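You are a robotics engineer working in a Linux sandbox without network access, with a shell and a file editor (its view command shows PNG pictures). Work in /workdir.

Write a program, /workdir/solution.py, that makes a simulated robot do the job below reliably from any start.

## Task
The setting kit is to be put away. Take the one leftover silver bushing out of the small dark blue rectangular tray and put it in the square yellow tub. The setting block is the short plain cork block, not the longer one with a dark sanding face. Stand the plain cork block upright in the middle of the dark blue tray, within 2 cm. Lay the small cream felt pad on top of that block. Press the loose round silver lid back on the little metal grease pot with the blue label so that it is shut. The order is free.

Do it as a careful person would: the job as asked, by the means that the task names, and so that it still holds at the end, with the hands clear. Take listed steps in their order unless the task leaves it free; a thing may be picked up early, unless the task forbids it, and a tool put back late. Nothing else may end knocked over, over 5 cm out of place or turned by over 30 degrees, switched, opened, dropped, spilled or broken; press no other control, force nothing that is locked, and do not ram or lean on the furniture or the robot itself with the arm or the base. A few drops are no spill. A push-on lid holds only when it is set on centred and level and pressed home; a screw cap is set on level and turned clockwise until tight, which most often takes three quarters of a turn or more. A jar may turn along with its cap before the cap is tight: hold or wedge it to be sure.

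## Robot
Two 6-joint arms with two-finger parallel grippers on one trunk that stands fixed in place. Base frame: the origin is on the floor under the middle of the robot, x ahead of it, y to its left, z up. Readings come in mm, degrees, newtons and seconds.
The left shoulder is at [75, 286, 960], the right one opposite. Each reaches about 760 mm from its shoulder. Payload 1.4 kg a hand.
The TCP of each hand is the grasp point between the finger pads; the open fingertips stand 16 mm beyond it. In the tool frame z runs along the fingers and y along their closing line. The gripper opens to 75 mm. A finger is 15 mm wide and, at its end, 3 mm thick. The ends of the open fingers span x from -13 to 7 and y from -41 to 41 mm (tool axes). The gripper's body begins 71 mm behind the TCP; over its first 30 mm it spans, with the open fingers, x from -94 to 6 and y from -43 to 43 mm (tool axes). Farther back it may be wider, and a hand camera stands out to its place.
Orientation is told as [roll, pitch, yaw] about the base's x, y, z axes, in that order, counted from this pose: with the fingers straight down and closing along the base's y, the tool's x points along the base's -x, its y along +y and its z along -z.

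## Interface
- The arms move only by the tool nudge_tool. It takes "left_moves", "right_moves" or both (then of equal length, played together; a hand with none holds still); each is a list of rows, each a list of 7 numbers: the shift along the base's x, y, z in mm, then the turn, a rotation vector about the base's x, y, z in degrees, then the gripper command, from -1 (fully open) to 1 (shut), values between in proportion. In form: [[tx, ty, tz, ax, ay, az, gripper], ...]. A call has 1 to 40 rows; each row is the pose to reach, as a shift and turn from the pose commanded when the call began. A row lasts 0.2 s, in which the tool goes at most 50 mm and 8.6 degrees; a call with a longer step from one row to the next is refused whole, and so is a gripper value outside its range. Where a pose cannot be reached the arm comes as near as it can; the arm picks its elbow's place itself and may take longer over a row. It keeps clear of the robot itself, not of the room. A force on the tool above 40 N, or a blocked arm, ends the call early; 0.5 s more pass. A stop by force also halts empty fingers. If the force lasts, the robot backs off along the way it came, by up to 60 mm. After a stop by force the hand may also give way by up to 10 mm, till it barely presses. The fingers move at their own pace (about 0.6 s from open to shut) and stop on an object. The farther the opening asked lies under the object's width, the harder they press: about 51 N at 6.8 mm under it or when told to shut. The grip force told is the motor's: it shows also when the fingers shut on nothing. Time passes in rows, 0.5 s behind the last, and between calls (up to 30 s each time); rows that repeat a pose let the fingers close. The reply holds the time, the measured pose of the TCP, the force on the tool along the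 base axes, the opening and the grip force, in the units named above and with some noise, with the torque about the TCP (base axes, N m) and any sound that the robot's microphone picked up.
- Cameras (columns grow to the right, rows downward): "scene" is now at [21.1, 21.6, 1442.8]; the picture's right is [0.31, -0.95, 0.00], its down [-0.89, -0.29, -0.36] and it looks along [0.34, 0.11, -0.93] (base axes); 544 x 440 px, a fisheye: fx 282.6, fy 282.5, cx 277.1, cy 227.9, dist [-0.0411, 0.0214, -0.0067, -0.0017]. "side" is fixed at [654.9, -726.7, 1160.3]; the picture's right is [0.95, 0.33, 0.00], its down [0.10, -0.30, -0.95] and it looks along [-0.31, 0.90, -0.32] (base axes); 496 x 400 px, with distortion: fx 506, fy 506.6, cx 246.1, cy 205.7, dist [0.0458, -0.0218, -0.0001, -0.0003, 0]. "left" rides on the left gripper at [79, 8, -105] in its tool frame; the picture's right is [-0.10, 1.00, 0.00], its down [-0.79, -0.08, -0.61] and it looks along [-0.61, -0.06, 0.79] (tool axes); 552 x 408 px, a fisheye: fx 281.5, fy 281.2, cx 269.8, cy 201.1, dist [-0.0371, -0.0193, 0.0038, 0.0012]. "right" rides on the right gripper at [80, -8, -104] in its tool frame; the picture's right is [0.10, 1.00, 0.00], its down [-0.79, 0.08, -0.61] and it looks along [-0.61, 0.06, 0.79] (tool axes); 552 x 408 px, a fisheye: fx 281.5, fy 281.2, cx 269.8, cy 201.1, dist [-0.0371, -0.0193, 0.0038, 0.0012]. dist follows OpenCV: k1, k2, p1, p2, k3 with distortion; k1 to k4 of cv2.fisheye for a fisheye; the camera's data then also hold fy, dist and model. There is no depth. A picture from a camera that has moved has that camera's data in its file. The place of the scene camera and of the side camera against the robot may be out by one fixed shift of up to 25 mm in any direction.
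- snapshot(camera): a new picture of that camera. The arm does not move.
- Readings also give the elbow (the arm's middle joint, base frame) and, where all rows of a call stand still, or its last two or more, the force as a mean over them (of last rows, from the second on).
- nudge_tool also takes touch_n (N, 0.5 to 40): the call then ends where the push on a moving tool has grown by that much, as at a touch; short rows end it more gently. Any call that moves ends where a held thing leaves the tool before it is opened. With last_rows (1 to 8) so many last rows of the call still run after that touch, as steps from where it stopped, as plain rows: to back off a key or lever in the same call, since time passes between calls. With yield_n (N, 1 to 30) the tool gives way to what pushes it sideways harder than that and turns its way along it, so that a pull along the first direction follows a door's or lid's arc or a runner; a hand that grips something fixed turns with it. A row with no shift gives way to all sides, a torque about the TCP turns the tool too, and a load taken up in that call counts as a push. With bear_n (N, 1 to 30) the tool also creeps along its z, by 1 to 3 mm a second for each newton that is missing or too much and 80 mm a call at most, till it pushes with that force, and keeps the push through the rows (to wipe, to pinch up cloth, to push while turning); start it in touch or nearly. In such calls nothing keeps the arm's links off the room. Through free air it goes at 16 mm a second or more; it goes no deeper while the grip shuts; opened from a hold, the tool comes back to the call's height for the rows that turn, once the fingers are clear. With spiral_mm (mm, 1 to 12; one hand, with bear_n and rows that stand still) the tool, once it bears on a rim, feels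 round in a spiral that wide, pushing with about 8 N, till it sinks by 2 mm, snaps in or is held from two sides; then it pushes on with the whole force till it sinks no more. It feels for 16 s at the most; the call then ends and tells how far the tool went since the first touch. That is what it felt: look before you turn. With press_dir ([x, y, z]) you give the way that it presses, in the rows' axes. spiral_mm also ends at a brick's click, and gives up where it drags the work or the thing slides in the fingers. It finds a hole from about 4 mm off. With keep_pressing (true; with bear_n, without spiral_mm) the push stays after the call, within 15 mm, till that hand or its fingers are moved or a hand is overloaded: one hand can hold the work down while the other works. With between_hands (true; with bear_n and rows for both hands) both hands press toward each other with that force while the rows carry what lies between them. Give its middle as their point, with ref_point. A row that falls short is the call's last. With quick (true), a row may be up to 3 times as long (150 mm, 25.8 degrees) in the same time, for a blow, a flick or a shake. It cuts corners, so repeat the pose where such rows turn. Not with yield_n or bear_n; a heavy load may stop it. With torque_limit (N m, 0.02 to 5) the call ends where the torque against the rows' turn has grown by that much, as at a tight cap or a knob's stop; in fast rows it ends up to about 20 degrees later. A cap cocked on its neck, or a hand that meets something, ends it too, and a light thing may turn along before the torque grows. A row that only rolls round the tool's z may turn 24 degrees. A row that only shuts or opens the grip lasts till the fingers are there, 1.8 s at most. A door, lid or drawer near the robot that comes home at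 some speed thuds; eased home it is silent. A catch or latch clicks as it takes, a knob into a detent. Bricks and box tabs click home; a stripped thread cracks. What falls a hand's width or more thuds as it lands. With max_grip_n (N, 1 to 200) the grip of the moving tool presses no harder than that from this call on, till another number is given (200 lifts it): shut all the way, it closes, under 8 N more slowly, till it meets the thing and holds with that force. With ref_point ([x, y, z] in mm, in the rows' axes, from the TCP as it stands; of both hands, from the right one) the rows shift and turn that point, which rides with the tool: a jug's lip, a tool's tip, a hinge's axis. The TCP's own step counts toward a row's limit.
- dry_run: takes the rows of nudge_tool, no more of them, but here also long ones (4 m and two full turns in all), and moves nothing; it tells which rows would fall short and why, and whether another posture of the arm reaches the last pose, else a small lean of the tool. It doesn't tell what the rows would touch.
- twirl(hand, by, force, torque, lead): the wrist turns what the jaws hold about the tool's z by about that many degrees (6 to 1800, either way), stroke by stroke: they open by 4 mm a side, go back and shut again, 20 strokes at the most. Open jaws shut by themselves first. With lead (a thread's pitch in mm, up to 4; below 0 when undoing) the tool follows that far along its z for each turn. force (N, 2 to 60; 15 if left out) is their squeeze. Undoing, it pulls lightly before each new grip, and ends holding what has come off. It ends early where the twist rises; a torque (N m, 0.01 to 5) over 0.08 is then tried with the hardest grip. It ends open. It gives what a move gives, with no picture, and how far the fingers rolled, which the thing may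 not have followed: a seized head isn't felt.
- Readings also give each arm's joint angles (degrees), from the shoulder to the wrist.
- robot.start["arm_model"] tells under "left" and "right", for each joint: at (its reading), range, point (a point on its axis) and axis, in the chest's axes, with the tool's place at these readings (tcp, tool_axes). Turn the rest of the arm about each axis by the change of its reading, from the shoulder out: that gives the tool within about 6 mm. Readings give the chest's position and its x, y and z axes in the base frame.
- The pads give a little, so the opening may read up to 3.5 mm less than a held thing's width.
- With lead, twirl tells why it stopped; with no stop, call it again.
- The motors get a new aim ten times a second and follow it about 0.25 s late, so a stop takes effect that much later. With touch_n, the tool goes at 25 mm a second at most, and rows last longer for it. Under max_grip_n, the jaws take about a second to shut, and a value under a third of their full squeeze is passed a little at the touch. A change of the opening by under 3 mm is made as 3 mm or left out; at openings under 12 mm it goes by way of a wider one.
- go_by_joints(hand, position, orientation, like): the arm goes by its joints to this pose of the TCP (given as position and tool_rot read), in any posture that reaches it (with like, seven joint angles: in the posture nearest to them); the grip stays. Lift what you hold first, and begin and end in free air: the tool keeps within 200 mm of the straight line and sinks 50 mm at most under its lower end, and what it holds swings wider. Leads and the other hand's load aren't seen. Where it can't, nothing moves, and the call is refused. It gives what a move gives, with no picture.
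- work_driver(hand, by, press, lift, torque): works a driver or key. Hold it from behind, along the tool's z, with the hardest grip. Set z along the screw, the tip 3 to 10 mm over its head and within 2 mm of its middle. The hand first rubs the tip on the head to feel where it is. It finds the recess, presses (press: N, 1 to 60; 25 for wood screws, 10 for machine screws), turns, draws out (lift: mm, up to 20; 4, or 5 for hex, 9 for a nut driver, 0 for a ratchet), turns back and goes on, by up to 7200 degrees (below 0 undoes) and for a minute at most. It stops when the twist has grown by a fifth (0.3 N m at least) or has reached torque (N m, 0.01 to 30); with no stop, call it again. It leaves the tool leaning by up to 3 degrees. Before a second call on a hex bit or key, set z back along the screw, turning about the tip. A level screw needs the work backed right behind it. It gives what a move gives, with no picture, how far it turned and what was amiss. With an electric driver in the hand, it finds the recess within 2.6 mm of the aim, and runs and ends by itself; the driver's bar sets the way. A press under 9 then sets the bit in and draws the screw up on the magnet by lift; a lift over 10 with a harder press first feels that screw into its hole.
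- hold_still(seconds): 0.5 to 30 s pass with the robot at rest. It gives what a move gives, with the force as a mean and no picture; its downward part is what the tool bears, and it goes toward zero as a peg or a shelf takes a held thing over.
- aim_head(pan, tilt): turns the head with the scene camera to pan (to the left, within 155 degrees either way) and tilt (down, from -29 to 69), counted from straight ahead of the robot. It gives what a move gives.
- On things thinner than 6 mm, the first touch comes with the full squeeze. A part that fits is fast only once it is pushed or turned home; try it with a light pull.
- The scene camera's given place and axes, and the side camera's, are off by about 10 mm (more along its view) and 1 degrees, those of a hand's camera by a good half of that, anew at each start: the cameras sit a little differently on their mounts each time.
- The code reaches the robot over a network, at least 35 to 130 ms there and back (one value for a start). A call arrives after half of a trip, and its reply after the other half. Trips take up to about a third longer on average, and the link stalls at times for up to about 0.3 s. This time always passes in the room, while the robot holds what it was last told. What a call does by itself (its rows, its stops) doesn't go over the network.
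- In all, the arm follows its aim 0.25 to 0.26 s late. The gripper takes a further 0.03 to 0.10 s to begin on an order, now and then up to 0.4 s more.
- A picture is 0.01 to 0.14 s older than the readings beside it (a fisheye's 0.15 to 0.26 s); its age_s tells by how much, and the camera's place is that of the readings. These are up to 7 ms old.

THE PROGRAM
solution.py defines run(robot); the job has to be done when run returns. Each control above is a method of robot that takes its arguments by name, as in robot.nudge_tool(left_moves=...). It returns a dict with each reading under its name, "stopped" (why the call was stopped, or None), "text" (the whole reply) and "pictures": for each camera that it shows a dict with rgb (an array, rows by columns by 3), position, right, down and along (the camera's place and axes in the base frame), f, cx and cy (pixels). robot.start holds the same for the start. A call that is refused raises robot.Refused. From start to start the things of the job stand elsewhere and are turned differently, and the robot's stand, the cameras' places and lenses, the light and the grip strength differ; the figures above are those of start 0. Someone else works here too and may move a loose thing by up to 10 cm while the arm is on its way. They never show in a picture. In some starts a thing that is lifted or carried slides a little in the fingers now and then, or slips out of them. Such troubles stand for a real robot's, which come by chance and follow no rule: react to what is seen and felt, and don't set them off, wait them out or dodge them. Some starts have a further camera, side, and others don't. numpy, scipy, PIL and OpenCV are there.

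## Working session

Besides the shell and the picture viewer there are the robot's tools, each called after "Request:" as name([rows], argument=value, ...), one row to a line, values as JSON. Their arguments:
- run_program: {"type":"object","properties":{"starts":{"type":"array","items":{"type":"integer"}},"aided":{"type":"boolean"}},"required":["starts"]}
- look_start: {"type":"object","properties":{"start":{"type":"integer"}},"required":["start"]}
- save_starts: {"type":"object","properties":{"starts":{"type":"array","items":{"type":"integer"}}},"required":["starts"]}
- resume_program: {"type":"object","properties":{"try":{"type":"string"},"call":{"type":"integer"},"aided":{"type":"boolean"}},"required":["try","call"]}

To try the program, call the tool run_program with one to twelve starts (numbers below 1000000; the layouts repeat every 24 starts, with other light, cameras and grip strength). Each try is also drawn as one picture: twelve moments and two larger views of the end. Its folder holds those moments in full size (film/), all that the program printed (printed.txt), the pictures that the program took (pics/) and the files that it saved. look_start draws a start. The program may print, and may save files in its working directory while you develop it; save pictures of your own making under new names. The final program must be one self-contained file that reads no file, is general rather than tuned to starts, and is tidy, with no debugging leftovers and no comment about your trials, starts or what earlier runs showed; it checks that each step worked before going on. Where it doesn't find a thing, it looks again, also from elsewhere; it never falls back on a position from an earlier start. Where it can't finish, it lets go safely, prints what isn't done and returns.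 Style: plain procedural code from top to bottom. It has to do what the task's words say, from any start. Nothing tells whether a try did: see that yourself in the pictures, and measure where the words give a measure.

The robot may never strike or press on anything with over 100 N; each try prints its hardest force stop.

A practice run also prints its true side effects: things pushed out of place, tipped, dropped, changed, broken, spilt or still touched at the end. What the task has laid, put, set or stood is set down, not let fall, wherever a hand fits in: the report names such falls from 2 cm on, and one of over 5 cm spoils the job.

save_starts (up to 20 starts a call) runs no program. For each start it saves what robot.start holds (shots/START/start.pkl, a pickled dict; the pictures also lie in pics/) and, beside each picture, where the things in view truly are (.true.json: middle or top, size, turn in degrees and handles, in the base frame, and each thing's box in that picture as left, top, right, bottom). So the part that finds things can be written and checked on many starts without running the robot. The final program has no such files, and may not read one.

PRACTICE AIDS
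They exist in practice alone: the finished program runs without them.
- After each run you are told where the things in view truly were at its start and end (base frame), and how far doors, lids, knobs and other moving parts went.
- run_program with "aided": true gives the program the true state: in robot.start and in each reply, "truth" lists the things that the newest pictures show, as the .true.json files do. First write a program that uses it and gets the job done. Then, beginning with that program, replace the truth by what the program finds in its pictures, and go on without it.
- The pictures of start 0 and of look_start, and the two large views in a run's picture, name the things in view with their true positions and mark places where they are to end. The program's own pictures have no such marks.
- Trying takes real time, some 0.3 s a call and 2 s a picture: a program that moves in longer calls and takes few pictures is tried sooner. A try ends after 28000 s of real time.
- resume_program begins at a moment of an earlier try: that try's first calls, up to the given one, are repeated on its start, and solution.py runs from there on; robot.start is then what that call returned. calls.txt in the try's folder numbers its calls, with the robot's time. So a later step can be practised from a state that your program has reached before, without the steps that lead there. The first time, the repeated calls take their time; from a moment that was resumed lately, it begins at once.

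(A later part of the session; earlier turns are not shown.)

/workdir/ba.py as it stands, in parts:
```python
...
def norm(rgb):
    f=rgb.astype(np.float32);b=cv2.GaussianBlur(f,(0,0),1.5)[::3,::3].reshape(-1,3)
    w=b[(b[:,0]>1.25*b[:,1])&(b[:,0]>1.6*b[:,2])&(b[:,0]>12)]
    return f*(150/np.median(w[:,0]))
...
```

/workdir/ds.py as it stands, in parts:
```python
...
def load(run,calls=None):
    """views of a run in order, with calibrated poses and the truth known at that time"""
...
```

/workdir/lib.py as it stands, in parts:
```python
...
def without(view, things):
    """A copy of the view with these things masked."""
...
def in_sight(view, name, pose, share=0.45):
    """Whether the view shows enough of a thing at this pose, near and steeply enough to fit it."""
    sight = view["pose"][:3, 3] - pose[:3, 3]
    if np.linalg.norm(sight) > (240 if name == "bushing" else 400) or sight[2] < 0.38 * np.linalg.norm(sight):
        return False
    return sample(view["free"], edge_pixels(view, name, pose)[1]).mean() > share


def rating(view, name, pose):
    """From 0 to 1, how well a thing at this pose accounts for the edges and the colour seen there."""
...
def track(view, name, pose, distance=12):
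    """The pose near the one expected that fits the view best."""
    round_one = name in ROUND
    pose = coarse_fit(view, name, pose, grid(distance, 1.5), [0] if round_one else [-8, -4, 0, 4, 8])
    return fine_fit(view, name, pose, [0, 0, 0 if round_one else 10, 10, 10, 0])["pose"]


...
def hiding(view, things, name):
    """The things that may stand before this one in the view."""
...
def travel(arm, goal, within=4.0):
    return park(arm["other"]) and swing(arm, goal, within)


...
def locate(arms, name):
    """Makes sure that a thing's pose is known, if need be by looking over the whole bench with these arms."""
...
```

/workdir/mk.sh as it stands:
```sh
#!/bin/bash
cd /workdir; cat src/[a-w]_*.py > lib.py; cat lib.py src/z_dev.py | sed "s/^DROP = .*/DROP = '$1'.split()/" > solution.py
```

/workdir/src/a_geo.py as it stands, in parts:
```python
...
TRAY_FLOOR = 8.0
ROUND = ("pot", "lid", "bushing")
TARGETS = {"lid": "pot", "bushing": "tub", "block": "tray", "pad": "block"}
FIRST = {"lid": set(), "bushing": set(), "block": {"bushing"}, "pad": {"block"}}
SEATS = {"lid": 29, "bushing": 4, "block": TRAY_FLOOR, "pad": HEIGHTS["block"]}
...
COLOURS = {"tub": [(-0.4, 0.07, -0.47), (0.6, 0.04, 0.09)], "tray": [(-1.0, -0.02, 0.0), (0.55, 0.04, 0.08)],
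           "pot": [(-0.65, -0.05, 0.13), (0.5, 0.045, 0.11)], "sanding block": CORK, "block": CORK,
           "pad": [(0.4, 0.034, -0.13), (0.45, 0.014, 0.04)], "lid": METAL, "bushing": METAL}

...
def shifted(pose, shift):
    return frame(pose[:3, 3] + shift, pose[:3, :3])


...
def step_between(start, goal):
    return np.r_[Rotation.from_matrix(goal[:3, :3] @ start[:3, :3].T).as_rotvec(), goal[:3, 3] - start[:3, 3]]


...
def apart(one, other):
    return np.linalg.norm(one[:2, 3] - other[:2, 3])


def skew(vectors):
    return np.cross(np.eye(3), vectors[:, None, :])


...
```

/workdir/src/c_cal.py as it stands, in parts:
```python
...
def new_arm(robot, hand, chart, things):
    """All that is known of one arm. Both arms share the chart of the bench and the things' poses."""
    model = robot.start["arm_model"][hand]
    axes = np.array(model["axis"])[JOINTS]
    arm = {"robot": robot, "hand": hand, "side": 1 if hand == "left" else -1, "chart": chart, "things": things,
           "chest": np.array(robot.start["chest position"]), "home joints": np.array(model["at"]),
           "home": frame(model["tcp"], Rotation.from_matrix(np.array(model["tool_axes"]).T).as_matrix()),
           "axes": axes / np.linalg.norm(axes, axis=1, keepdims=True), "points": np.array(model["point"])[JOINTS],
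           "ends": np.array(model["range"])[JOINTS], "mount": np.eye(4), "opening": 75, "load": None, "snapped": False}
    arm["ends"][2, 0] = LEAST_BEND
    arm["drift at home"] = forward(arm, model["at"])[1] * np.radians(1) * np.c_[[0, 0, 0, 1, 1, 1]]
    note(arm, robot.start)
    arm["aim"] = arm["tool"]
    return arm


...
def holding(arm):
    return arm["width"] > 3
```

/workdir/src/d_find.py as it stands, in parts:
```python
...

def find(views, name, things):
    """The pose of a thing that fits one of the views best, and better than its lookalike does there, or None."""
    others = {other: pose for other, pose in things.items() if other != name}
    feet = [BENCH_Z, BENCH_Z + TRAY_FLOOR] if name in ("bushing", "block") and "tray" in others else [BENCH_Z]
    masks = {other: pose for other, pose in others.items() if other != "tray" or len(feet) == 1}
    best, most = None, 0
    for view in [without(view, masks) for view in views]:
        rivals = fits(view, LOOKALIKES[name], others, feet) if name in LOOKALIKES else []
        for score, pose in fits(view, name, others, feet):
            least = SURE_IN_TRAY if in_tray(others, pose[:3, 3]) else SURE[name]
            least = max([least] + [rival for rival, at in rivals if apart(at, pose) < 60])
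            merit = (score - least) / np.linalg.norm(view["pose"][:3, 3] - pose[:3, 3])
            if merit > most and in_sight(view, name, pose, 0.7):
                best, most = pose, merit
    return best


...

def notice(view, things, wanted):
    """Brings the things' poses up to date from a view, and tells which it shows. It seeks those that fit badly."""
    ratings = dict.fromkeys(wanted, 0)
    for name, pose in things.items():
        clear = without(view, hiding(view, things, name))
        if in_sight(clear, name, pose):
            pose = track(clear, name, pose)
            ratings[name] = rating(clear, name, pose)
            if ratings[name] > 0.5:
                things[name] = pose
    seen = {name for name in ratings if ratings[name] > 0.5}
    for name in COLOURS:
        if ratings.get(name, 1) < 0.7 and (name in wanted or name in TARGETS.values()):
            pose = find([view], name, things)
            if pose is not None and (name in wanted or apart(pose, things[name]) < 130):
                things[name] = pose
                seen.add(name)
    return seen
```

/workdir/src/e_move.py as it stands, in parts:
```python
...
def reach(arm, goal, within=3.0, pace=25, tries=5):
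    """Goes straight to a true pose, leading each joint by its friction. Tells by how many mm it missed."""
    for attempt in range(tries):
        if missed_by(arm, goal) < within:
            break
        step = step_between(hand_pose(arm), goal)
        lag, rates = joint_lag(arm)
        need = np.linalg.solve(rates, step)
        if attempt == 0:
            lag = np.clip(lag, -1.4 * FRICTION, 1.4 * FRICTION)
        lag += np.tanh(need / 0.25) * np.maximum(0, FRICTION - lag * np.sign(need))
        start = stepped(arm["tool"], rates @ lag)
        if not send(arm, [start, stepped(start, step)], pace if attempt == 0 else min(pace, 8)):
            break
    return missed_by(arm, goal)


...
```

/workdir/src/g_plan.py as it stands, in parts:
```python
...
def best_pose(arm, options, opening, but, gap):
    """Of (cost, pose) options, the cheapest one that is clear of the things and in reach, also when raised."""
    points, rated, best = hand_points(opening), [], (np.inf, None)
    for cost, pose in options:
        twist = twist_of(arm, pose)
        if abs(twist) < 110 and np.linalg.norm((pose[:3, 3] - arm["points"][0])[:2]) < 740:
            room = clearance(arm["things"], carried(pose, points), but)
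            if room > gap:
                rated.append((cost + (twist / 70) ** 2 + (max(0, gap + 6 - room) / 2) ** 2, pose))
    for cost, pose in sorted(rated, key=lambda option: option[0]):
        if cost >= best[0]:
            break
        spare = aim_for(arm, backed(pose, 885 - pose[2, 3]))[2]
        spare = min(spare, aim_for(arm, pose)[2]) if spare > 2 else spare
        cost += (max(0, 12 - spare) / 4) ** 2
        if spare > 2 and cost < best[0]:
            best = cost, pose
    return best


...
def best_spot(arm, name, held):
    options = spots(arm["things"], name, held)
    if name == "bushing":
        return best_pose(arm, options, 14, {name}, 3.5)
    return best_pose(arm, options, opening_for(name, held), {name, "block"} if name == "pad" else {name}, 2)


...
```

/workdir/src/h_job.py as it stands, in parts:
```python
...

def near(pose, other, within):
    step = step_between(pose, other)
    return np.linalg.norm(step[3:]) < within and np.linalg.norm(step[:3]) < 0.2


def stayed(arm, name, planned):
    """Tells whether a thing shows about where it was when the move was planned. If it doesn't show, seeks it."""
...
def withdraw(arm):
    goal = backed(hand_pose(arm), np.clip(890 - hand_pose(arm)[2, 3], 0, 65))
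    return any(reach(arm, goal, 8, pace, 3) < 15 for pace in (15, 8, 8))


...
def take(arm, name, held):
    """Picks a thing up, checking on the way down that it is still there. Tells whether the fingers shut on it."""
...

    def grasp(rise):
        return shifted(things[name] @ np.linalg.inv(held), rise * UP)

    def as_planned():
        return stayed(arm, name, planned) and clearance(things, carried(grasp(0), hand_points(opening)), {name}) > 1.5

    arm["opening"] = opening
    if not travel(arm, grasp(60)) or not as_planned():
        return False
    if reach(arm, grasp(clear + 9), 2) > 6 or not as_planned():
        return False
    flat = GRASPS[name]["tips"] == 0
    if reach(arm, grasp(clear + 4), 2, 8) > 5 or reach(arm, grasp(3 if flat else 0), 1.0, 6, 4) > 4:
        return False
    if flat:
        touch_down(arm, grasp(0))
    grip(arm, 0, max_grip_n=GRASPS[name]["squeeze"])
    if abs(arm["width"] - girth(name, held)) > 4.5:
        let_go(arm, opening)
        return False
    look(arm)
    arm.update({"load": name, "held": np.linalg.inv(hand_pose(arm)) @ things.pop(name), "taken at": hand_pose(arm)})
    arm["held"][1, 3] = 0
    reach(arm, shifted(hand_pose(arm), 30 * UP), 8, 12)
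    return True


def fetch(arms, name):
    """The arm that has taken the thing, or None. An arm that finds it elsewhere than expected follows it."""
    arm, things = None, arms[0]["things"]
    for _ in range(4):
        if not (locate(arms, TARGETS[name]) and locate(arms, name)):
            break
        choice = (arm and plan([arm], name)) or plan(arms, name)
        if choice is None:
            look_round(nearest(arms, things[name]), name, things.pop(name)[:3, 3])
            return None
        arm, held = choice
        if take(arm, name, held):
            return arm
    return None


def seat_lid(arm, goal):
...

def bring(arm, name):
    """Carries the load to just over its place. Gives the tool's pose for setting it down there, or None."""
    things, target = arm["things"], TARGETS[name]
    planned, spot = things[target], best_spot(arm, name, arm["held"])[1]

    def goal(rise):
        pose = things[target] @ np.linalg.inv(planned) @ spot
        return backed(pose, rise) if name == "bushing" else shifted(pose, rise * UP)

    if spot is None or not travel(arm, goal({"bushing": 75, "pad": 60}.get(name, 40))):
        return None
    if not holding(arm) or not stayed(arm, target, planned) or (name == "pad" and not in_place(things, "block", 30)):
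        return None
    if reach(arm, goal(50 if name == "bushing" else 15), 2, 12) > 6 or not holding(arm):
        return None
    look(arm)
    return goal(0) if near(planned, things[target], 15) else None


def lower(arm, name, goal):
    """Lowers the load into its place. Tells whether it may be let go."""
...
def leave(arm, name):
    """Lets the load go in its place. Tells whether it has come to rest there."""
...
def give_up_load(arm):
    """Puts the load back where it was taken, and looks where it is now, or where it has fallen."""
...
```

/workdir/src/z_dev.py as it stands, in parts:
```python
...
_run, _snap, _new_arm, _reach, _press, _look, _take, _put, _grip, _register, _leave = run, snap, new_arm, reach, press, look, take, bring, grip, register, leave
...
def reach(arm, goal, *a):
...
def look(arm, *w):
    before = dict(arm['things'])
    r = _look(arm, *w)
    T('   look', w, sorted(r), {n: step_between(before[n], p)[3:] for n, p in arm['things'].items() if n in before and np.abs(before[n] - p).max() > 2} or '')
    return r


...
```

```bash
cd /workdir; export OMP_NUM_THREADS=1; sed -i 's/"pad": \[(0.4, 0.034, -0.13), (0.45, 0.014, 0.04)\]/"pad": [(0.45, 0.037, -0.125), (0.45, 0.016, 0.04)]/' src/a_geo.py; ./mk.sh; cat > t_keep.py <<'E'
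import sys,lib,time
from ds import *
runs=sorted(r[5:] for r in glob.glob('runs/01[2-9]_*') if os.path.exists(r+'/log.pkl'))[int(sys.argv[1])::2]
out=[];rng=np.random.default_rng(0)
for run in runs:
    D=pickle.load(open(f'runs/{run}/log.pkl','rb'));calls=sorted(v['call'] for h in D['views'].values() for v in h['views'])[12:60]
    for v in load(run,calls):
        T=v['truth'];th=v['things']
        u=without(v,{v['load']:v['pose']@np.linalg.inv(v['mount'])@v['held']}) if v['load'] else v
        for n,p0 in th.items():
            if n in v['fresh'] and np.linalg.norm(p0[:3,3]-T[n][:3,3])<12 and np.linalg.norm(v['pose'][:3,3]-p0[:3,3])<270:
                c=without(u,hiding(u,th,n))
                if in_sight(c,n,p0):
                    p=track(c,n,p0);r=rating(c,n,p);F=[]
                    for d in(20,30,60):
                        a=rng.uniform(0,7);q=shifted(p,[d*np.cos(a),d*np.sin(a),0])
                        if in_sight(c,n,q): q=track(c,n,q);F.append(rating(c,n,q) if apart(q,p)>4 else np.nan)
                        else: F.append(np.nan)
                    top=[o for o in th if o!=n and apart(th[o],p0)<20 and th[o][2,3]>p0[2,3]+20]
                    out.append((run,v['call'],n+('+' if top else ''),r,apart(p,p0),F,v['load']))
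pickle.dump(out,open(f'/tmp/keep{sys.argv[1]}.pkl','wb'))
E
time (python t_keep.py 0 & python t_keep.py 1; wait)
cat > t_keep2.py <<'E'
import pickle,numpy as np
np.set_printoptions(precision=2,suppress=True,linewidth=200)
K=sum([pickle.load(open(f'/tmp/keep{i}.pkl','rb')) for i in(0,1)],[])
for n in sorted({k[2] for k in K}):
    R=[k for k in K if k[2]==n];F=np.array([k[5] for k in R])
    print(n,len(R),'true',np.percentile([k[3] for k in R],[0,1,2,5,10,25]),'false',[np.nanpercentile(F[:,i],[50,90,100]) for i in range(3)])
    print('     ',[(k[0],k[1],round(float(k[3]),2),round(k[4])) for k in sorted(R,key=lambda k:k[3])[:4]])
E
python t_keep2.py 2>/dev/null
```

```text
block 230 true [0.5  0.6  0.67 0.74 0.8  0.88] false [array([0.45, 0.64, 0.74]), array([0.3 , 0.55, 0.7 ]), array([0.15, 0.25, 0.43])]
      [('016_start36', 179, 0.5, 2), ('013_start1014', 86, 0.59, 3), ('016_start36', 172, 0.6, 1), ('015_start30', 94, 0.61, 1)]
bushing 111 true [0.5  0.51 0.54 0.65 0.74 0.81] false [array([0.34, 0.49, 0.89]), array([0.31, 0.41, 0.58]), array([0.26, 0.4 , 0.53])]
      [('012_start16', 61, 0.5, 12), ('014_start3016', 96, 0.5, 13), ('016_start44', 80, 0.52, 7), ('014_start28', 109, 0.6, 9)]
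lid 246 true [0.24 0.76 0.81 0.86 0.9  0.98] false [array([0.56, 0.69, 0.84]), array([0.15, 0.31, 0.7 ]), array([0.11, 0.24, 0.47])]
      [('014_start28', 119, 0.24, 14), ('016_start43', 69, 0.62, 0), ('015_start33', 40, 0.75, 1), ('015_start31', 42, 0.78, 2)]
pad 270 true [0.46 0.59 0.67 0.74 0.9  0.98] false [array([0.53, 0.66, 0.78]), array([0.21, 0.52, 0.74]), array([0.1 , 0.16, 0.31])]
      [('016_start36', 142, 0.46, 4), ('016_start36', 151, 0.52, 2), ('016_start36', 160, 0.53, 2), ('014_start27', 210, 0.61, 1)]
pot 178 true [0.89 0.9  0.91 0.92 0.94 0.95] false [array([0.24, 0.47, 0.56]), array([0.12, 0.21, 0.52]), array([0.08, 0.19, 0.38])]
      [('015_start37', 31, 0.89, 1), ('016_start37', 31, 0.89, 2), ('014_start29', 61, 0.9, 1), ('015_start33', 29, 0.91, 2)]
pot+ 5 true [0.61 0.61 0.61 0.61 0.61 0.61] false [array([nan, nan, nan]), array([0.15, 0.59, 0.7 ]), array([0.1 , 0.18, 0.2 ])]
      [('012_start19', 62, 0.61, 11), ('013_start60019', 62, 0.61, 9), ('014_start28', 103, 0.76, 6), ('012_start18', 66, 0.77, 12)]
sanding block 28 true [0.86 0.87 0.88 0.9  0.94 0.98] false [array([0.7 , 0.76, 0.78]), array([0.25, 0.64, 0.87]), array([0.18, 0.28, 0.58])]
      [('016_start44', 137, 0.86, 0), ('012_start20', 115, 0.89, 2), ('016_start44', 127, 0.92, 0), ('015_start32', 131, 0.95, 1)]
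tray 424 true [0.33 0.9  0.92 0.94 0.97 0.99] false [array([0.73, 0.89, 0.98]), array([0.45, 0.67, 0.94]), array([0.17, 0.33, 0.58])]
      [('014_start28', 119, 0.33, 13), ('015_start37', 186, 0.89, 0), ('015_start37', 142, 0.89, 1), ('016_start36', 151, 0.9, 3)]
tray+ 29 true [1. 1. 1. 1. 1. 1.] false [array([0.63, 0.72, 0.79]), array([0.48, 0.66, 0.69]), array([0.13, 0.29, 0.42])]
      [('015_start33', 130, 1.0, 0), ('015_start32', 145, 1.0, 0), ('012_start15', 132, 1.0, 4), ('012_start18', 140, 1.0, 1)]
tub 137 true [0.59 0.76 0.77 0.81 0.83 0.89] false [array([0.57, 0.72, 0.79]), array([0.36, 0.54, 0.73]), array([0.21, 0.41, 0.52])]
      [('014_start27', 210, 0.59, 1), ('013_start1014', 79, 0.75, 3), ('015_start33', 67, 0.77, 0), ('015_start33', 60, 0.78, 3)]
real	0m57.448s
user	1m52.161s
sys	0m0.985s
```

```bash
cd /workdir; python - <<'E'
def sub(f,a,b):
    s=open(f).read();assert s.count(a)==1,(f,a,s.count(a));open(f,'w').write(s.replace(a,b))
s=open('src/d_find.py').read()
k=s.index('def notice(')
s=s[:k]+'''def notice(view, things, wanted):
    """Brings the things' poses up to date from a view, and tells which it shows. It seeks those that may have left."""
    ratings, seen = dict.fromkeys(wanted, 0), set()
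    for name, pose in things.items():
        clear = without(view, hiding(view, things, name))
        if in_sight(clear, name, pose):
            pose = track(clear, name, pose)
            ratings[name] = rating(clear, name, pose)
            if ratings[name] > (0.4 if name in PALE else 0.5):
                things[name] = pose
                seen.add(name)
    for name in [name for name in COLOURS if name in ratings]:
        if name in wanted or (name in TARGETS.values() and ratings[name] < 0.7):
            pose = find([view], name, things, ratings[name] + 0.03)
            if pose is not None and (name in wanted or apart(pose, things[name]) < 130):
                things[name] = pose
                seen.add(name)
    return seen


'''
s=s.replace('def find(views, name, things):','def find(views, name, things, beaten=0):').replace('''    """The pose of a thing that fits one of the views best, and better than its lookalike does there, or None."""''','''    """The pose of a thing that fits one of the views best, or None. It has to beat a rating, and its lookalike."""''').replace('least = max([least] + [','least = max([least, beaten] + [').replace('''        if name in wanted or (name in TARGETS.values() and ratings[name] < 0.7):''','''        if ratings[name] < (0.95 if name in wanted else 0.7 if name in TARGETS.values() else 0):''')
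open('src/d_find.py','w').write(s)
sub('src/a_geo.py','''ROUND = ("pot", "lid", "bushing")
''','''ROUND = ("pot", "lid", "bushing")
PALE = ("block", "pad")
''')
sub('src/h_job.py','''def near(pose, other, within):
    step = step_between(pose, other)
    return np.linalg.norm(step[3:]) < within and np.linalg.norm(step[:3]) < 0.2


''','')
sub('src/a_geo.py','''def skew(''','''def near(one, other, distance, degrees=12):
    step = step_between(one, other)
    return np.linalg.norm(step[3:]) < distance and np.degrees(np.linalg.norm(step[:3])) < degrees


def skew(''')
sub('src/g_plan.py','''                rated.append((cost + (twist / 70) ** 2''','''                cost += 6 * sum(near(pose, failed, 20, 35) for failed in arm["failures"])
                rated.append((cost + (twist / 70) ** 2''')
sub('src/g_plan.py','''    """Of (cost, pose) options, the cheapest one that is clear of the things and in reach, also when raised."""''','''    """Of (cost, pose) options, the cheapest that is clear of the things and in reach. Poses that failed cost more."""''')
sub('src/c_cal.py','''"opening": 75, "load": None, "snapped": False}''','''"opening": 75, "load": None, "snapped": False,
           "failures": []}''')
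sub('src/h_job.py','''        arm, held = choice
        if take(arm, name, held):
            return arm
''','''        arm, held = choice
        grasp = things[name] @ np.linalg.inv(held)
        if take(arm, name, held):
            return arm
        arm["failures"].append(grasp)
''')
sub('src/h_job.py','''def bring(arm, name):
    """Carries the load to just over its place. Gives the tool's pose for setting it down there, or None."""
    things, target = arm["things"], TARGETS[name]
    planned, spot = things[target], best_spot(arm, name, arm["held"])[1]
''','''def bring(arm, name, spot):
    """Carries the load to just over the spot, which follows its target. Gives where the spot is then, or None."""
    things, target = arm["things"], TARGETS[name]
    planned = things[target]
''')
sub('src/h_job.py','''    if spot is None or not travel(''','''    if not travel(''')
sub('src/h_job.py','''    look(arm)
    return goal(0) if''','''    look(arm, target)
    return goal(0) if''')
sub('src/h_job.py','''    for _ in range(4):
        goal = bring(arm, name) if holding(arm) and locate([arm], TARGETS[name]) else None
        if goal is not None:
            if lower(arm, name, goal):
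                return leave(arm, name)
            withdraw(arm)
            break
    give_up_load(arm)
''','''    for _ in range(4):
        spot = best_spot(arm, name, arm["held"])[1] if holding(arm) and locate([arm], TARGETS[name]) else None
        if spot is None:
            break
        goal = bring(arm, name, spot)
        if goal is not None and lower(arm, name, goal):
            return leave(arm, name)
        arm["failures"].append(spot)
        if goal is not None:
            withdraw(arm)
            break
    give_up_load(arm)
''')
sub('src/z_dev.py','''def bring(arm, name):
    T('PUT', name)
    r = _put(arm, name)''','''def bring(arm, name, spot):
    T('PUT', name)
    r = _put(arm, name, spot)''')
E
./mk.sh; grep -n "put failed" -B0 runs/016_start45/printed.txt | cut -c1-100; grep -n -A14 "PUT bushing" runs/016_start45/trace.txt | cut -c1-200 | head -40
```

```text
1:heard snap 61; put failed bushing 87; calls 149 pictures 35 cpu 39 MB 311 snap 1
42:  77 PUT bushing
43-  78    reach (10,) [363. -52. 889.] calls 1 err [ 0.  -0.1 -0.   1.1  0.7 -1. ] F [ 0.4  0.7 -2.1] w 6.4 
44-  80    reach (4.0,) [ 605. -174.  884.] calls 1 err [ 0.1  0.5  0.  -0.7  1.1 -2.2] F [-5.5 -0.7 -0.5] w 6.4 
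45-  81    load [-0.   5.   0.  -5.   0.   8.3] support 0.59 shown 0.43 miss 0.26
46-  81    look ('tub',) ['sanding block', 'tub'] 
47-  86    reach (2, 12) [ 607. -175.  859.] calls 5 err [-0.1  0.5 -0.1  0.4 -0.5 -6.5] F [-4.8 -0.5 -0.8] w 6.4 
48:  86 PUT bushing
49-  88    reach (10,) [ 607. -176.  889.] calls 2 err [-0.1  0.5  0.1 -0.1  0.4 -3.5] F [-5.1 -1.4 -1.1] w 6.4 
50-  90    load [-0.  14.6  0.   2.9 -0.5 -0.4] support 0.63 shown 0.43 miss 0.46
51-  90    look ('tub',) ['sanding block', 'tub'] 
52-  91    reach (2, 12) [ 608. -175.  859.] calls 1 err [-0.1  0.4 -0.  -0.5 -0.3 -0.3] F [4.4 1.3 0.3] w 6.4 
53-  92    load [ 0.  -5.8 -0.   0.3  0.1  0.2] support 0.68 shown 0.43 miss 0.33
54-  92    look () ['sanding block', 'tub'] 
55-  95    reach (3, 8, 3) [ 610. -176.  824.] calls 3 err [-0.  -0.1  0.1  1.3  0.6  1.9] F [-10.2  -2.6  -0.3] w 6.4 
56-  96    reach (3, 8, 3) [ 611. -176.  809.] calls 1 err [-0.2  0.2 -0.  -0.2 -0.7 -0.1] F [3.1 1.4 1.5] w 6.4 
57-  97    grip 14 w 14.4 err [ 0.1  0.3  0.  -0.5  0.  -0.6] 
58-  98    reach (8, 15, 3) [ 607. -175.  873.] calls 1 err [ 0.1 -0.1  0.1  0.7  0.9 -0.2] F [-2.2 -1.1 -0.7] w 14.4 
59-  98 LEFT bushing True
60-  98 TAKE block right
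61- 100    reach (4.0,) [ 475. -251.  859.] calls 1 err [-0.1 -0.2  0.2  0.1  0.6  0.9] F [0.8 0.5 1.5] w 53.4 
62- 101    look ('block',) ['block', 'pad', 'sanding block', 'tray', 'tub'] 
```

```bash
cd /workdir; export OMP_NUM_THREADS=1; python - <<'E'
import pickle,numpy as np
np.set_printoptions(precision=1,suppress=True,linewidth=200)
L=pickle.load(open('runs/016_start45/log.pkl','rb'))['log']
for i in range(80,92):
    n,a,r,_=L[i]
    if n=='nudge_tool': print(i,len(a['right_moves']),np.array(a['right_moves'][-1]),np.array(r['right_position']),np.array(r['right_tool_rot']),np.array(r['right_joint angles']),np.array(r['right_ft_force']))
E
cat runs/01[2-6]*/trace.txt | awk '/reach/{for(i=1;i<=NF;i++) if($i=="calls") c[$(i+1)]++} END{for(k in c) print k,c[k]}'; grep -h "calls [56]" runs/01[56]*/trace.txt | cut -c1-140 | head -30
```

```text
80 4 [ -0.3  -3.7 -13.1  -0.6   0.7  -0.2   1. ] [ 602.7 -168.6  883.3] [ -1.1 -26.1  -4.6] [15.1 58.7  0.  40.  56.9 99.5 17.9] [-5.5 -0.7 -0.5]
82 8 [  3.3  -3.1 -22.    0.2  -0.5  -5.3   1. ] [ 606.8 -172.9  857.9] [ -1.3 -26.4  -9.4] [ 14.9  60.1   0.   43.1  53.  101.8  22.1] [3.3 1.4 1.6]
83 6 [ 0.1  0.7  7.1  0.6 -0.7  0.1  1. ] [ 604.3 -174.2  853. ] [ -1.5 -25.9  -9.5] [ 14.8  59.9   0.   44.5  52.3 101.7  22.2] [ 3.6  1.6 -1.6]
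84 6 [ 4.6  2.2 12.   0.5 -1.5  0.5  1. ] [ 609.6 -172.8  867.3] [ -0.5 -27.7  -9.8] [ 14.8  58.8   0.   43.7  52.2 101.7  22.1] [ 1.   0.2 -1.5]
85 8 [ -7.5  -0.7 -19.7  -0.7   2.8   0.1   1. ] [ 603.5 -173.5  859.1] [ -1.1 -26.1  -9.5] [ 14.8  59.1   0.   44.7  52.5 101.4  22.1] [-9.5 -2.2 -1.6]
86 5 [ 4.   0.4  2.6 -0.1 -0.9  0.   1. ] [ 606.8 -173.6  854.9] [ -1.2 -26.3  -9.5] [ 14.8  60.1   0.   43.7  52.3 101.6  22.1] [-4.8 -0.5 -0.8]
87 9 [ 0.5  0.1 38.9  0.  -0.1  0.   1. ] [ 609.2 -172.5  901.1] [ -0.7 -27.3  -9.7] [ 14.8  61.8   0.   30.3  63.1 101.6  22.1] [-4.2 -0.3 -0.4]
88 6 [ -1.7  -1.4 -11.1  -0.2   1.1  -0.    1. ] [ 606.7 -173.5  887.7] [ -1.4 -25.8  -9.3] [ 14.8  62.9   0.   30.7  63.  101.6  22.1] [-5.1 -1.4 -1.1]
89 6 [-1.4  2.2  6.2  0.4 -1.1  0.   1. ] [ 603.1 -173.1  883.1] [ -1.5 -25.7  -9.2] [ 14.9  60.7   0.   36.2  60.1 101.6  22.1] [9.5 1.6 0.7]
91 11 [  3.1   0.5 -23.9   0.1  -0.8  -0.9   1. ] [ 606.5 -172.6  861.6] [ -1.2 -26.4 -10. ] [ 15.   60.3   0.   41.9  54.1 102.   22.7] [4.4 1.3 0.3]
1 1465
2 173
3 112
4 111
5 31
6 17
7 2
8 3
  55    reach (0.7, 4, 6) [509. 101. 816.] calls 6 err [ 0.1  0.2 -0.1  0.1 -0.4 -0.4] F [ 3.  -1.2  0.1] w 36.9 
  54    reach (0.7, 4, 6) [394.  44. 816.] calls 6 err [ 0.   0.1 -0.1  0.4 -0.2  0.8] F [ 3.7 -2.  -0.8] w 37.0 
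  90    reach (2, 12) [561. -85. 859.] calls 5 err [-0.   0.  -0.  -0.2  0.1  0.8] F [5.7 2.8 0.1] w 6.7 
  52    reach (0.7, 4, 6) [495.   4. 816.] calls 6 err [-0.1  0.   0.2  0.4 -1.   0.8] F [-0.2  1.5 -2. ] w 37.0 
  82    reach (2, 12) [ 536. -141.  859.] calls 5 err [ 0.1 -0.1  0.   0.   0.7  0. ] F [-4.4 -1.6 -2. ] w 6.5 
  52    reach (0.7, 4, 6) [360.  58. 817.] calls 5 err [ 0.   0.  -0.1 -0.2 -0.   0.6] F [ 0.7 -1.5  0.1] w 37.0 
  54    reach (0.7, 4, 6) [538. 151. 816.] calls 6 err [-0.1 -0.1  0.3 -0.3  0.9  0.4] F [ 0.2 -0.4 -1.2] w 36.8 
 251    reach (2,) [ 539. -103.  839.] calls 5 err [ 0.  -0.1 -0.1 -0.   0.6  0.1] F [ 1.9 -0.2  0.9] w 52.8 
  52    reach (0.7, 4, 6) [327.  61. 816.] calls 6 err [ 0.1  0.  -0.2 -0.2  0.1  0. ] F [ 0.7  0.3 -1.5] w 37.0 
  50    reach (0.7, 4, 6) [361. 130. 816.] calls 5 err [-0.2  0.1  0.1  0.3 -0.4 -0.2] F [ 0.5 -0.1 -0.7] w 37.0 
  87    reach (4.0,) [ 627. -113.  883.] calls 5 err [-0.1  0.4 -0.1 -1.5 -1.3 -0.3] F [ 0.9  0.  -0.5] w 6.3 
  93    reach (2, 12) [ 636. -114.  858.] calls 5 err [ 0.   0.3  0.1 -0.8  0.  -2.1] F [8.1 3.8 0.5] w 6.3 
 123    reach (2, 12) [484.  30. 821.] calls 5 err [ 0.  -0.1  0.1  0.4  0.4  0.7] F [ 1.2  1.2 -2.1] w 31.0 
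 189    reach (2, 12) [478.  29. 846.] calls 5 err [ 0.1 -0.2 -0.3 -0.2 -0.7  1.5] F [ 4.4 -2.7  0.3] w 34.6 
  88    reach (0.7, 4, 6) [529. 187. 817.] calls 6 err [-0.1  0.2  0.2 -0.1  0.6 -0. ] F [ 4.2 -1.2 -0.2] w 37.0 
  52    reach (0.7, 4, 6) [501.  59. 816.] calls 6 err [-0.1  0.  -0.1 -0.5 -0.4 -1.5] F [-1.6  1.  -0.9] w 36.7 
  49    reach (0.7, 4, 6) [477. 161. 816.] calls 5 err [-0.   0.1  0.   0.1  0.3  0.1] F [ 2.4 -0.6 -1. ] w 37.1 
  51    reach (0.7, 4, 6) [398. 116. 816.] calls 6 err [ 0.1  0.1  0.  -0.1  0.6 -1. ] F [ 1.9 -0.6 -1.7] w 37.1 
  81    reach (4.0,) [ 611. -239.  884.] calls 5 err [-0.   0.5  0.  -1.4  0.3 -4.2] F [6.7 0.9 0.4] w 6.6 
  55    reach (0.7, 4, 6) [483.  78. 816.] calls 6 err [-0.   0.2 -0.1 -1.3  0.  -2.2] F [ 4.4 -2.1 -0.5] w 37.4 
  75    reach (2,) [523. -92. 808.] calls 5 err [ 0.3 -0.1  0.   0.1  1.1  0.1] F [5.3 2.6 0.8] w 29.2 
  55    reach (0.7, 4, 6) [461. 127. 816.] calls 6 err [ 0.1  0.2 -0.  -0.9  0.5 -0.8] F [ 0.9  0.  -0.5] w 37.0 
  86    reach (2, 12) [ 607. -175.  859.] calls 5 err [-0.1  0.5 -0.1  0.4 -0.5 -6.5] F [-4.8 -0.5 -0.8] w 6.4 
```

```bash
cd /workdir; sed -i 's/np.maximum(0, FRICTION - lag \* np.sign(need))/np.maximum(0, FRICTION * 0.8 ** attempt - lag * np.sign(need))/' src/e_move.py; ./mk.sh; grep -n "0.8 \*\* attempt" solution.py; cat > t_reach.py <<'E'
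import sys,glob,re,numpy as np
for pre in sys.argv[1:]:
    R={}
    for f in glob.glob(f'runs/{pre}_*/trace.txt'):
        for l in open(f):
            m=re.search(r'reach (\(.*?\)) \[.*?\] calls (\d+) err \[(.*?)\]',l)
            if m: R.setdefault(m[1],[]).append([int(m[2]),*map(float,m[3].split())])
    for k,v in sorted(R.items()):
        v=np.array(v)
        if len(v)>5 and v[:,0].max()>2: print(pre,k,len(v),'calls %.1f'%v[:,0].mean(),'xy',np.percentile(np.hypot(v[:,4],v[:,5]),[50,90,100]).round(1),'z',np.percentile(abs(v[:,6]),[50,90,100]).round(1))
E
python t_reach.py '01[56]'
```

```text
744:        lag += np.tanh(need / 0.25) * np.maximum(0, FRICTION * 0.8 ** attempt - lag * np.sign(need))
01[56] (0.7, 4, 6) 18 calls 4.7 xy [0.4 1.  1.3] z [0.4 1.2 2.2]
01[56] (1.0, 6, 4) 73 calls 2.7 xy [0.5 1.1 2.1] z [0.6 1.1 2.3]
01[56] (2, 12) 69 calls 1.8 xy [0.7 1.2 1.6] z [0.8 1.5 6.5]
01[56] (2, 8) 78 calls 1.5 xy [0.6 1.2 1.5] z [0.7 1.3 1.8]
01[56] (2,) 104 calls 1.4 xy [0.8 1.3 1.7] z [0.7 1.5 1.9]
01[56] (3, 8, 3) 34 calls 1.3 xy [0.8 1.8 2.3] z [1.  2.1 6.5]
01[56] (4.0,) 176 calls 1.2 xy [0.8 1.6 2.5] z [1.  2.8 4.2]
```

Request:
run_program(starts=[39,46,47,48,49,50,51,52,53], aided=true)

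```text
start 39: the program ran to its end; ended at 295 s after 142 calls; force stops 0; side effects: none; picture: runs/017_start39/film.png
truly, at the start (base frame, mm): tuner bushing middle [385.0, -37.0, 775.0], turned 124.0 degrees; parts tub middle [624.0, -259.0, 795.0], turned -2.0 degrees; plain cork block middle [425.0, -307.0, 782.0], turned -37.0 degrees; bit tray middle [376.0, -28.0, 769.0], turned 62.0 degrees; felt pad middle [560.0, -116.0, 762.0], turned -124.0 degrees; grease pot middle [528.0, 187.0, 776.0], turned 31.0 degrees; lid middle [470.0, 180.0, 765.0], turned -90.0 degrees; guitar pick middle [631.0, 258.0, 761.0], turned 60.0 degrees; guitar pick middle [633.0, 384.0, 761.0], turned -40.0 degrees; guitar pick middle [659.0, 328.0, 761.0], turned 10.0 degrees
truly, at the end (base frame, mm): tuner bushing middle [615.0, -257.0, 769.0], turned 21.0 degrees; parts tub middle [624.0, -259.0, 795.0], turned -2.0 degrees; plain cork block middle [376.0, -27.0, 790.0], turned -30.0 degrees; bit tray middle [376.0, -28.0, 769.0], turned 62.0 degrees; felt pad middle [377.0, -24.0, 815.0], turned -114.0 degrees; grease pot middle [452.0, 253.0, 776.0], turned 28.0 degrees; lid middle [452.0, 253.0, 792.0], turned -77.0 degrees; guitar pick middle [633.0, 384.0, 761.0], turned -40.0 degrees; guitar pick middle [648.0, 441.0, 761.0], turned -90.0 degrees; guitar pick middle [631.0, 258.0, 761.0], turned 60.0 degrees; sanding block middle [670.0, -380.0, 773.0], turned -20.0 degrees
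heard snap 58; round bushing True 65; calls 143 pictures 35 cpu 35 MB 311 snap 1

start 46: the program ran to its end; ended at 271 s after 131 calls; force stops 0; side effects: none; picture: runs/017_start46/film.png
truly, at the start (base frame, mm): tuner bushing middle [411.0, -52.0, 775.0], turned 153.0 degrees; parts tub middle [657.0, -210.0, 795.0], turned 179.0 degrees; plain cork block middle [539.0, -364.0, 782.0], turned -168.0 degrees; bit tray middle [399.0, -48.0, 769.0], turned 91.0 degrees; felt pad middle [497.0, -243.0, 762.0], turned -169.0 degrees; grease pot middle [509.0, 52.0, 776.0], turned 133.0 degrees; lid middle [470.0, 130.0, 765.0], turned -90.0 degrees; guitar pick middle [633.0, 334.0, 761.0], turned -40.0 degrees; guitar pick middle [631.0, 208.0, 761.0], turned 60.0 degrees; guitar pick middle [659.0, 278.0, 761.0], turned 10.0 degrees; guitar pick middle [648.0, 391.0, 761.0], turned -90.0 degrees
truly, at the end (base frame, mm): tuner bushing middle [674.0, -227.0, 769.0], turned -164.0 degrees; parts tub middle [657.0, -210.0, 795.0], turned 179.0 degrees; plain cork block middle [398.0, -48.0, 790.0], turned 180.0 degrees; bit tray middle [399.0, -48.0, 769.0], turned 91.0 degrees; felt pad middle [398.0, -49.0, 815.0], turned -83.0 degrees; grease pot middle [511.0, 51.0, 776.0], turned 133.0 degrees; sanding block middle [670.0, -430.0, 773.0], turned -20.0 degrees; guitar pick middle [659.0, 278.0, 761.0], turned 10.0 degrees; guitar pick middle [631.0, 208.0, 761.0], turned 60.0 degrees
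truly, parts that move: guitar bass knob turns from 0 (shut) to 300 (open) degrees: 300 at the start, 300 to 300 on the way, 300 at the end; amp tone knob turns from 0 (shut) to 300 (open) degrees: 150 at the start, 150 to 150 on the way, 150 at the end; amp volume knob turns from 0 (shut) to 300 (open) degrees: 0 at the start, 0 to 0 on the way, 0 at the end
heard snap 53; calls 132 pictures 34 cpu 33 MB 313 snap 1

start 47: the program ran to its end; ended at 286 s after 139 calls; force stops 0; side effects: none; picture: runs/017_start47/film.png
truly, at the start (base frame, mm): tuner bushing middle [296.0, -52.0, 775.0], turned -112.0 degrees; parts tub middle [600.0, -256.0, 795.0], turned -174.0 degrees; plain cork block middle [409.0, -76.0, 782.0], turned -86.0 degrees; bit tray middle [293.0, -64.0, 769.0], turned -174.0 degrees; felt pad middle [450.0, -241.0, 762.0], turned -66.0 degrees; grease pot middle [297.0, 138.0, 776.0], turned -127.0 degrees; lid middle [420.0, 180.0, 765.0], turned -90.0 degrees; sanding block middle [620.0, -380.0, 773.0], turned -20.0 degrees; guitar pick middle [581.0, 258.0, 761.0], turned 60.0 degrees
truly, at the end (base frame, mm): tuner bushing middle [602.0, -257.0, 771.0], turned 155.0 degrees; parts tub middle [600.0, -256.0, 795.0], turned -174.0 degrees; plain cork block middle [292.0, -63.0, 790.0], turned -86.0 degrees; bit tray middle [293.0, -64.0, 769.0], turned -174.0 degrees; felt pad middle [292.0, -63.0, 815.0], turned 5.0 degrees; grease pot middle [297.0, 138.0, 776.0], turned -127.0 degrees; lid middle [297.0, 138.0, 792.0], turned -107.0 degrees; guitar pick middle [583.0, 384.0, 761.0], turned -40.0 degrees; guitar pick middle [598.0, 441.0, 761.0], turned -90.0 degrees; guitar pick middle [581.0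, 258.0, 761.0], turned 60.0 degrees; sanding block middle [620.0, -380.0, 773.0], turned -20.0 degrees; guitar pick middle [609.0, 328.0, 761.0], turned 10.0 degrees; cross screwdriver middle [600.0, -610.0, 775.0], turned -82.0 degrees; guitar jack plug middle [680.0, 378.0, 767.0], turned 177.0 degrees
heard snap 57; round bushing True 64; calls 140 pictures 35 cpu 35 MB 312 snap 1

start 48: the program ran to its end; ended at 334 s after 160 calls; force stops 0; side effects: none; picture: runs/017_start48/film.png
truly, at the start (base frame, mm): tuner bushing middle [498.0, -19.0, 775.0], turned 31.0 degrees; parts tub middle [641.0, -211.0, 795.0], turned 121.0 degrees; plain cork block middle [469.0, -215.0, 782.0], turned -32.0 degrees; bit tray middle [508.0, -11.0, 769.0], turned -31.0 degrees; felt pad middle [420.0, -91.0, 762.0], turned -6.0 degrees; grease pot middle [420.0, 121.0, 776.0], turned 113.0 degrees; lid middle [470.0, 230.0, 765.0], turned -90.0 degrees
truly, at the end (base frame, mm): tuner bushing middle [653.0, -191.0, 769.0], turned 8.0 degrees; parts tub middle [641.0, -212.0, 795.0], turned 121.0 degrees; plain cork block middle [508.0, -14.0, 790.0], turned 58.0 degrees; bit tray middle [508.0, -11.0, 769.0], turned -31.0 degrees; felt pad middle [511.0, -14.0, 815.0], turned -28.0 degrees; grease pot middle [419.0, 121.0, 776.0], turned 113.0 degrees; lid middle [419.0, 121.0, 792.0], turned -105.0 degrees; cross screwdriver middle [650.0, -560.0, 775.0], turned -82.0 degrees; sanding block middle [670.0, -330.0, 773.0], turned -20.0 degrees
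truly, parts that move: amp power switch turns from -24 (shut) to 24 (open) degrees: -24 at the start, -24 to -24 on the way, -24 at the end
heard snap 56; round bushing True 63; take failed pad 128; calls 161 pictures 37 cpu 35 MB 311 snap 1

start 49: the program ran to its end; ended at 292 s after 139 calls; force stops 0; side effects: none; picture: runs/017_start49/film.png
truly, at the start (base frame, mm): tuner bushing middle [373.0, -116.0, 775.0], turned 6.0 degrees; parts tub middle [591.0, -209.0, 795.0], turned 146.0 degrees; plain cork block middle [391.0, -210.0, 782.0], turned -130.0 degrees; bit tray middle [385.0, -112.0, 769.0], turned -56.0 degrees; felt pad middle [433.0, -307.0, 762.0], turned 104.0 degrees; grease pot middle [488.0, 90.0, 776.0], turned -68.0 degrees; lid middle [420.0, 130.0, 765.0], turned -90.0 degrees; guitar pick middle [583.0, 334.0, 761.0], turned -40.0 degrees; guitar pick middle [581.0, 208.0, 761.0], turned 60.0 degrees; guitar pick middle [609.0, 278.0, 761.0], turned 10.0 degrees; guitar pick middle [598.0, 391.0, 761.0], turned -90.0 degrees; sanding block middle [620.0, -430.0, 773.0], turned -20.0 degrees
truly, at the end (base frame, mm): tuner bushing middle [593.0, -211.0, 771.0], turned -63.0 degrees; parts tub middle [591.0, -209.0, 795.0], turned 146.0 degrees; plain cork block middle [382.0, -113.0, 790.0], turned -145.0 degrees; bit tray middle [385.0, -112.0, 769.0], turned -56.0 degrees; felt pad middle [381.0, -113.0, 815.0], turned 131.0 degrees; grease pot middle [488.0, 90.0, 776.0], turned -68.0 degrees; guitar pick middle [583.0, 334.0, 761.0], turned -40.0 degrees; sanding block middle [620.0, -430.0, 773.0], turned -20.0 degrees; guitar pick middle [609.0, 278.0, 761.0], turned 10.0 degrees; guitar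 pick middle [581.0, 208.0, 761.0], turned 60.0 degrees; lid middle [488.0, 90.0, 792.0], turned -90.0 degrees; cross screwdriver middle [600.0, -660.0, 775.0], turned -82.0 degrees
truly, parts that move: guitar bass knob turns from 0 (shut) to 300 (open) degrees: 300 at the start, 300 to 300 on the way, 300 at the end; amp tone knob turns from 0 (shut) to 300 (open) degrees: 150 at the start, 150 to 150 on the way, 150 at the end; amp gain knob turns from 0 (shut) to 300 (open) degrees: 90 at the start, 90 to 90 on the way, 90 at the end; amp volume knob turns from 0 (shut) to 300 (open) degrees: 0 at the start, 0 to 0 on the way, 0 at the end
heard snap 55; calls 140 pictures 34 cpu 36 MB 312 snap 1

start 50: the program ran to its end; ended at 285 s after 139 calls; force stops 0; side effects: none; picture: runs/017_start50/film.png
truly, at the start (base frame, mm): tuner bushing middle [382.0, -101.0, 775.0], turned 95.0 degrees; parts tub middle [580.0, -134.0, 795.0], turned 57.0 degrees; plain cork block middle [322.0, -325.0, 782.0], turned -98.0 degrees; bit tray middle [379.0, -89.0, 769.0], turned 33.0 degrees; felt pad middle [505.0, -274.0, 762.0], turned -84.0 degrees; grease pot middle [399.0, 233.0, 776.0], turned -34.0 degrees; lid middle [420.0, 180.0, 765.0], turned -90.0 degrees; guitar pick middle [581.0, 258.0, 761.0], turned 60.0 degrees; guitar pick middle [583.0, 384.0, 761.0], turned -40.0 degrees; guitar pick middle [609.0, 328.0, 761.0], turned 10.0 degrees; guitar pick middle [598.0, 441.0, 761.0], turned -90.0 degrees; sanding block middle [620.0, -380.0, 773.0], turned -20.0 degrees
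truly, at the end (base frame, mm): tuner bushing middle [571.0, -145.0, 769.0], turned 126.0 degrees; parts tub middle [580.0, -134.0, 795.0], turned 57.0 degrees; plain cork block middle [378.0, -88.0, 790.0], turned -56.0 degrees; bit tray middle [379.0, -89.0, 769.0], turned 33.0 degrees; felt pad middle [381.0, -85.0, 815.0], turned -138.0 degrees; grease pot middle [397.0, 234.0, 776.0], turned -34.0 degrees; lid middle [397.0, 234.0, 792.0], turned -75.0 degrees; guitar pick middle [583.0, 384.0, 761.0], turned -40.0 degrees; guitar pick middle [598.0, 441.0, 761.0], turned -90.0 degrees; sanding block middle [620.0, -380.0, 773.0], turned -20.0 degrees; guitar pick middle [581.0, 258.0, 761.0], turned 60.0 degrees; guitar pick middle [609.0, 328.0, 761.0], turned 10.0 degrees; cross screwdriver middle [600.0, -610.0, 775.0], turned -82.0 degrees; guitar jack plug middle [680.0, 378.0, 767.0], turned 177.0 degrees
heard snap 54; calls 140 pictures 34 cpu 37 MB 310 snap 1

start 51: the program ran to its end; ended at 796 s after 332 calls; force stops 0; side effects: none; picture: runs/017_start51/film.png
truly, at the start (base frame, mm): tuner bushing middle [473.0, -27.0, 775.0], turned -24.0 degrees; parts tub middle [621.0, -272.0, 795.0], turned 179.0 degrees; plain cork block middle [479.0, -281.0, 782.0], turned 175.0 degrees; bit tray middle [485.0, -30.0, 769.0], turned -86.0 degrees; felt pad middle [568.0, -153.0, 762.0], turned -158.0 degrees; grease pot middle [426.0, 56.0, 776.0], turned 150.0 degrees; lid middle [470.0, 180.0, 765.0], turned -90.0 degrees; guitar pick middle [631.0, 258.0, 761.0], turned 60.0 degrees; guitar pick middle [633.0, 384.0, 761.0], turned -40.0 degrees; guitar pick middle [659.0, 328.0, 761.0], turned 10.0 degrees
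truly, at the end (base frame, mm): tuner bushing middle [614.0, -274.0, 769.0], turned -86.0 degrees; parts tub middle [621.0, -272.0, 795.0], turned 179.0 degrees; plain cork block middle [484.0, -30.0, 790.0], turned -176.0 degrees; bit tray middle [485.0, -30.0, 769.0], turned -86.0 degrees; felt pad middle [494.0, -35.0, 815.0], turned -90.0 degrees; grease pot middle [424.0, 58.0, 776.0], turned 150.0 degrees; lid middle [424.0, 58.0, 792.0], turned -105.0 degrees; guitar pick middle [631.0, 258.0, 761.0], turned 60.0 degrees; sanding block middle [670.0, -380.0, 773.0], turned -20.0 degrees
heard snap 58; round bushing True 65;   STOP 135 stopped in row 7 (right hand): the held thing left the tool; the commanded pose is now the measured one
put failed pad 136; put failed pad 137; round pad True 140;   STOP 160 stopped in row 21 (right hand): the held thing left the tool; the commanded pose is now the measured one
put failed pad 161; put failed pad 162; round pad False 175; not done: the pad is not in its place at the block
calls 333 pictures 114 cpu 129 MB 448 snap 1

start 52: the program ran to its end; ended at 301 s after 141 calls; force stops 0; side effects: none; picture: runs/017_start52/film.png
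truly, at the start (base frame, mm): tuner bushing middle [387.0, 100.0, 775.0], turned -132.0 degrees; parts tub middle [643.0, -153.0, 795.0], turned -163.0 degrees; plain cork block middle [468.0, -261.0, 782.0], turned 54.0 degrees; bit tray middle [380.0, 89.0, 769.0], turned 166.0 degrees; felt pad middle [465.0, -100.0, 762.0], turned -74.0 degrees; grease pot middle [462.0, 97.0, 776.0], turned -176.0 degrees; lid middle [470.0, 230.0, 765.0], turned -90.0 degrees
truly, at the end (base frame, mm): tuner bushing middle [665.0, -161.0, 769.0], turned -122.0 degrees; parts tub middle [642.0, -153.0, 795.0], turned -162.0 degrees; plain cork block middle [378.0, 92.0, 790.0], turned 84.0 degrees; bit tray middle [380.0, 89.0, 769.0], turned 166.0 degrees; felt pad middle [378.0, 93.0, 815.0], turned -169.0 degrees; grease pot middle [461.0, 98.0, 776.0], turned -176.0 degrees; lid middle [461.0, 98.0, 792.0], turned -106.0 degrees; guitar pick middle [633.0, 434.0, 761.0], turned -40.0 degrees; guitar pick middle [631.0, 308.0, 761.0], turned 60.0 degrees; guitar pick middle [648.0, 491.0, 761.0], turned -90.0 degrees; guitar pick middle [659.0, 378.0, 761.0], turned 10.0 degrees; sanding block middle [670.0, -330.0, 773.0], turned -20.0 degrees; cross screwdriver middle [650.0, -560.0, 775.0], turned -82.0 degrees
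truly, parts that move: amp volume knob turns from 0 (shut) to 300 (open) degrees: 0 at the start, 0 to 0 on the way, 0 at the end; amp tone knob turns from 0 (shut) to 300 (open) degrees: 150 at the start, 150 to 150 on the way, 150 at the end
heard snap 58; calls 142 pictures 34 cpu 35 MB 313 snap 1

start 53: the program ran to its end; ended at 300 s after 144 calls; force stops 0; side effects: none; picture: runs/017_start53/film.png
truly, at the start (base frame, mm): tuner bushing middle [456.0, -10.0, 775.0], turned 142.0 degrees; parts tub middle [576.0, -235.0, 795.0], turned 99.0 degrees; plain cork block middle [337.0, -206.0, 782.0], turned 31.0 degrees; bit tray middle [445.0, -4.0, 769.0], turned 80.0 degrees; felt pad middle [476.0, -313.0, 762.0], turned -136.0 degrees; grease pot middle [415.0, 122.0, 776.0], turned 82.0 degrees; lid middle [420.0, 180.0, 765.0], turned -90.0 degrees; guitar pick middle [583.0, 384.0, 761.0], turned -40.0 degrees; guitar pick middle [598.0, 441.0, 761.0], turned -90.0 degrees; guitar pick middle [581.0, 258.0, 761.0], turned 60.0 degrees; guitar pick middle [609.0, 328.0, 761.0], turned 10.0 degrees
truly, at the end (base frame, mm): tuner bushing middle [576.0, -235.0, 771.0], turned 163.0 degrees; parts tub middle [576.0, -235.0, 795.0], turned 99.0 degrees; plain cork block middle [445.0, -6.0, 790.0], turned -10.0 degrees; bit tray middle [445.0, -4.0, 769.0], turned 80.0 degrees; felt pad middle [445.0, -8.0, 815.0], turned -96.0 degrees; grease pot middle [417.0, 121.0, 776.0], turned 83.0 degrees; lid middle [417.0, 121.0, 792.0], turned -150.0 degrees; guitar pick middle [583.0, 384.0, 761.0], turned -40.0 degrees; guitar pick middle [581.0, 258.0, 761.0], turned 60.0 degrees; sanding block middle [620.0, -380.0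, 773.0], turned -20.0 degrees; guitar pick middle [609.0, 328.0, 761.0], turned 10.0 degrees; cross screwdriver middle [600.0, -610.0, 775.0], turned -82.0 degrees; guitar jack plug middle [680.0, 378.0, 767.0], turned 177.0 degrees
heard snap 54; round bushing True 62; calls 145 pictures 35 cpu 35 MB 310 snap 1
```

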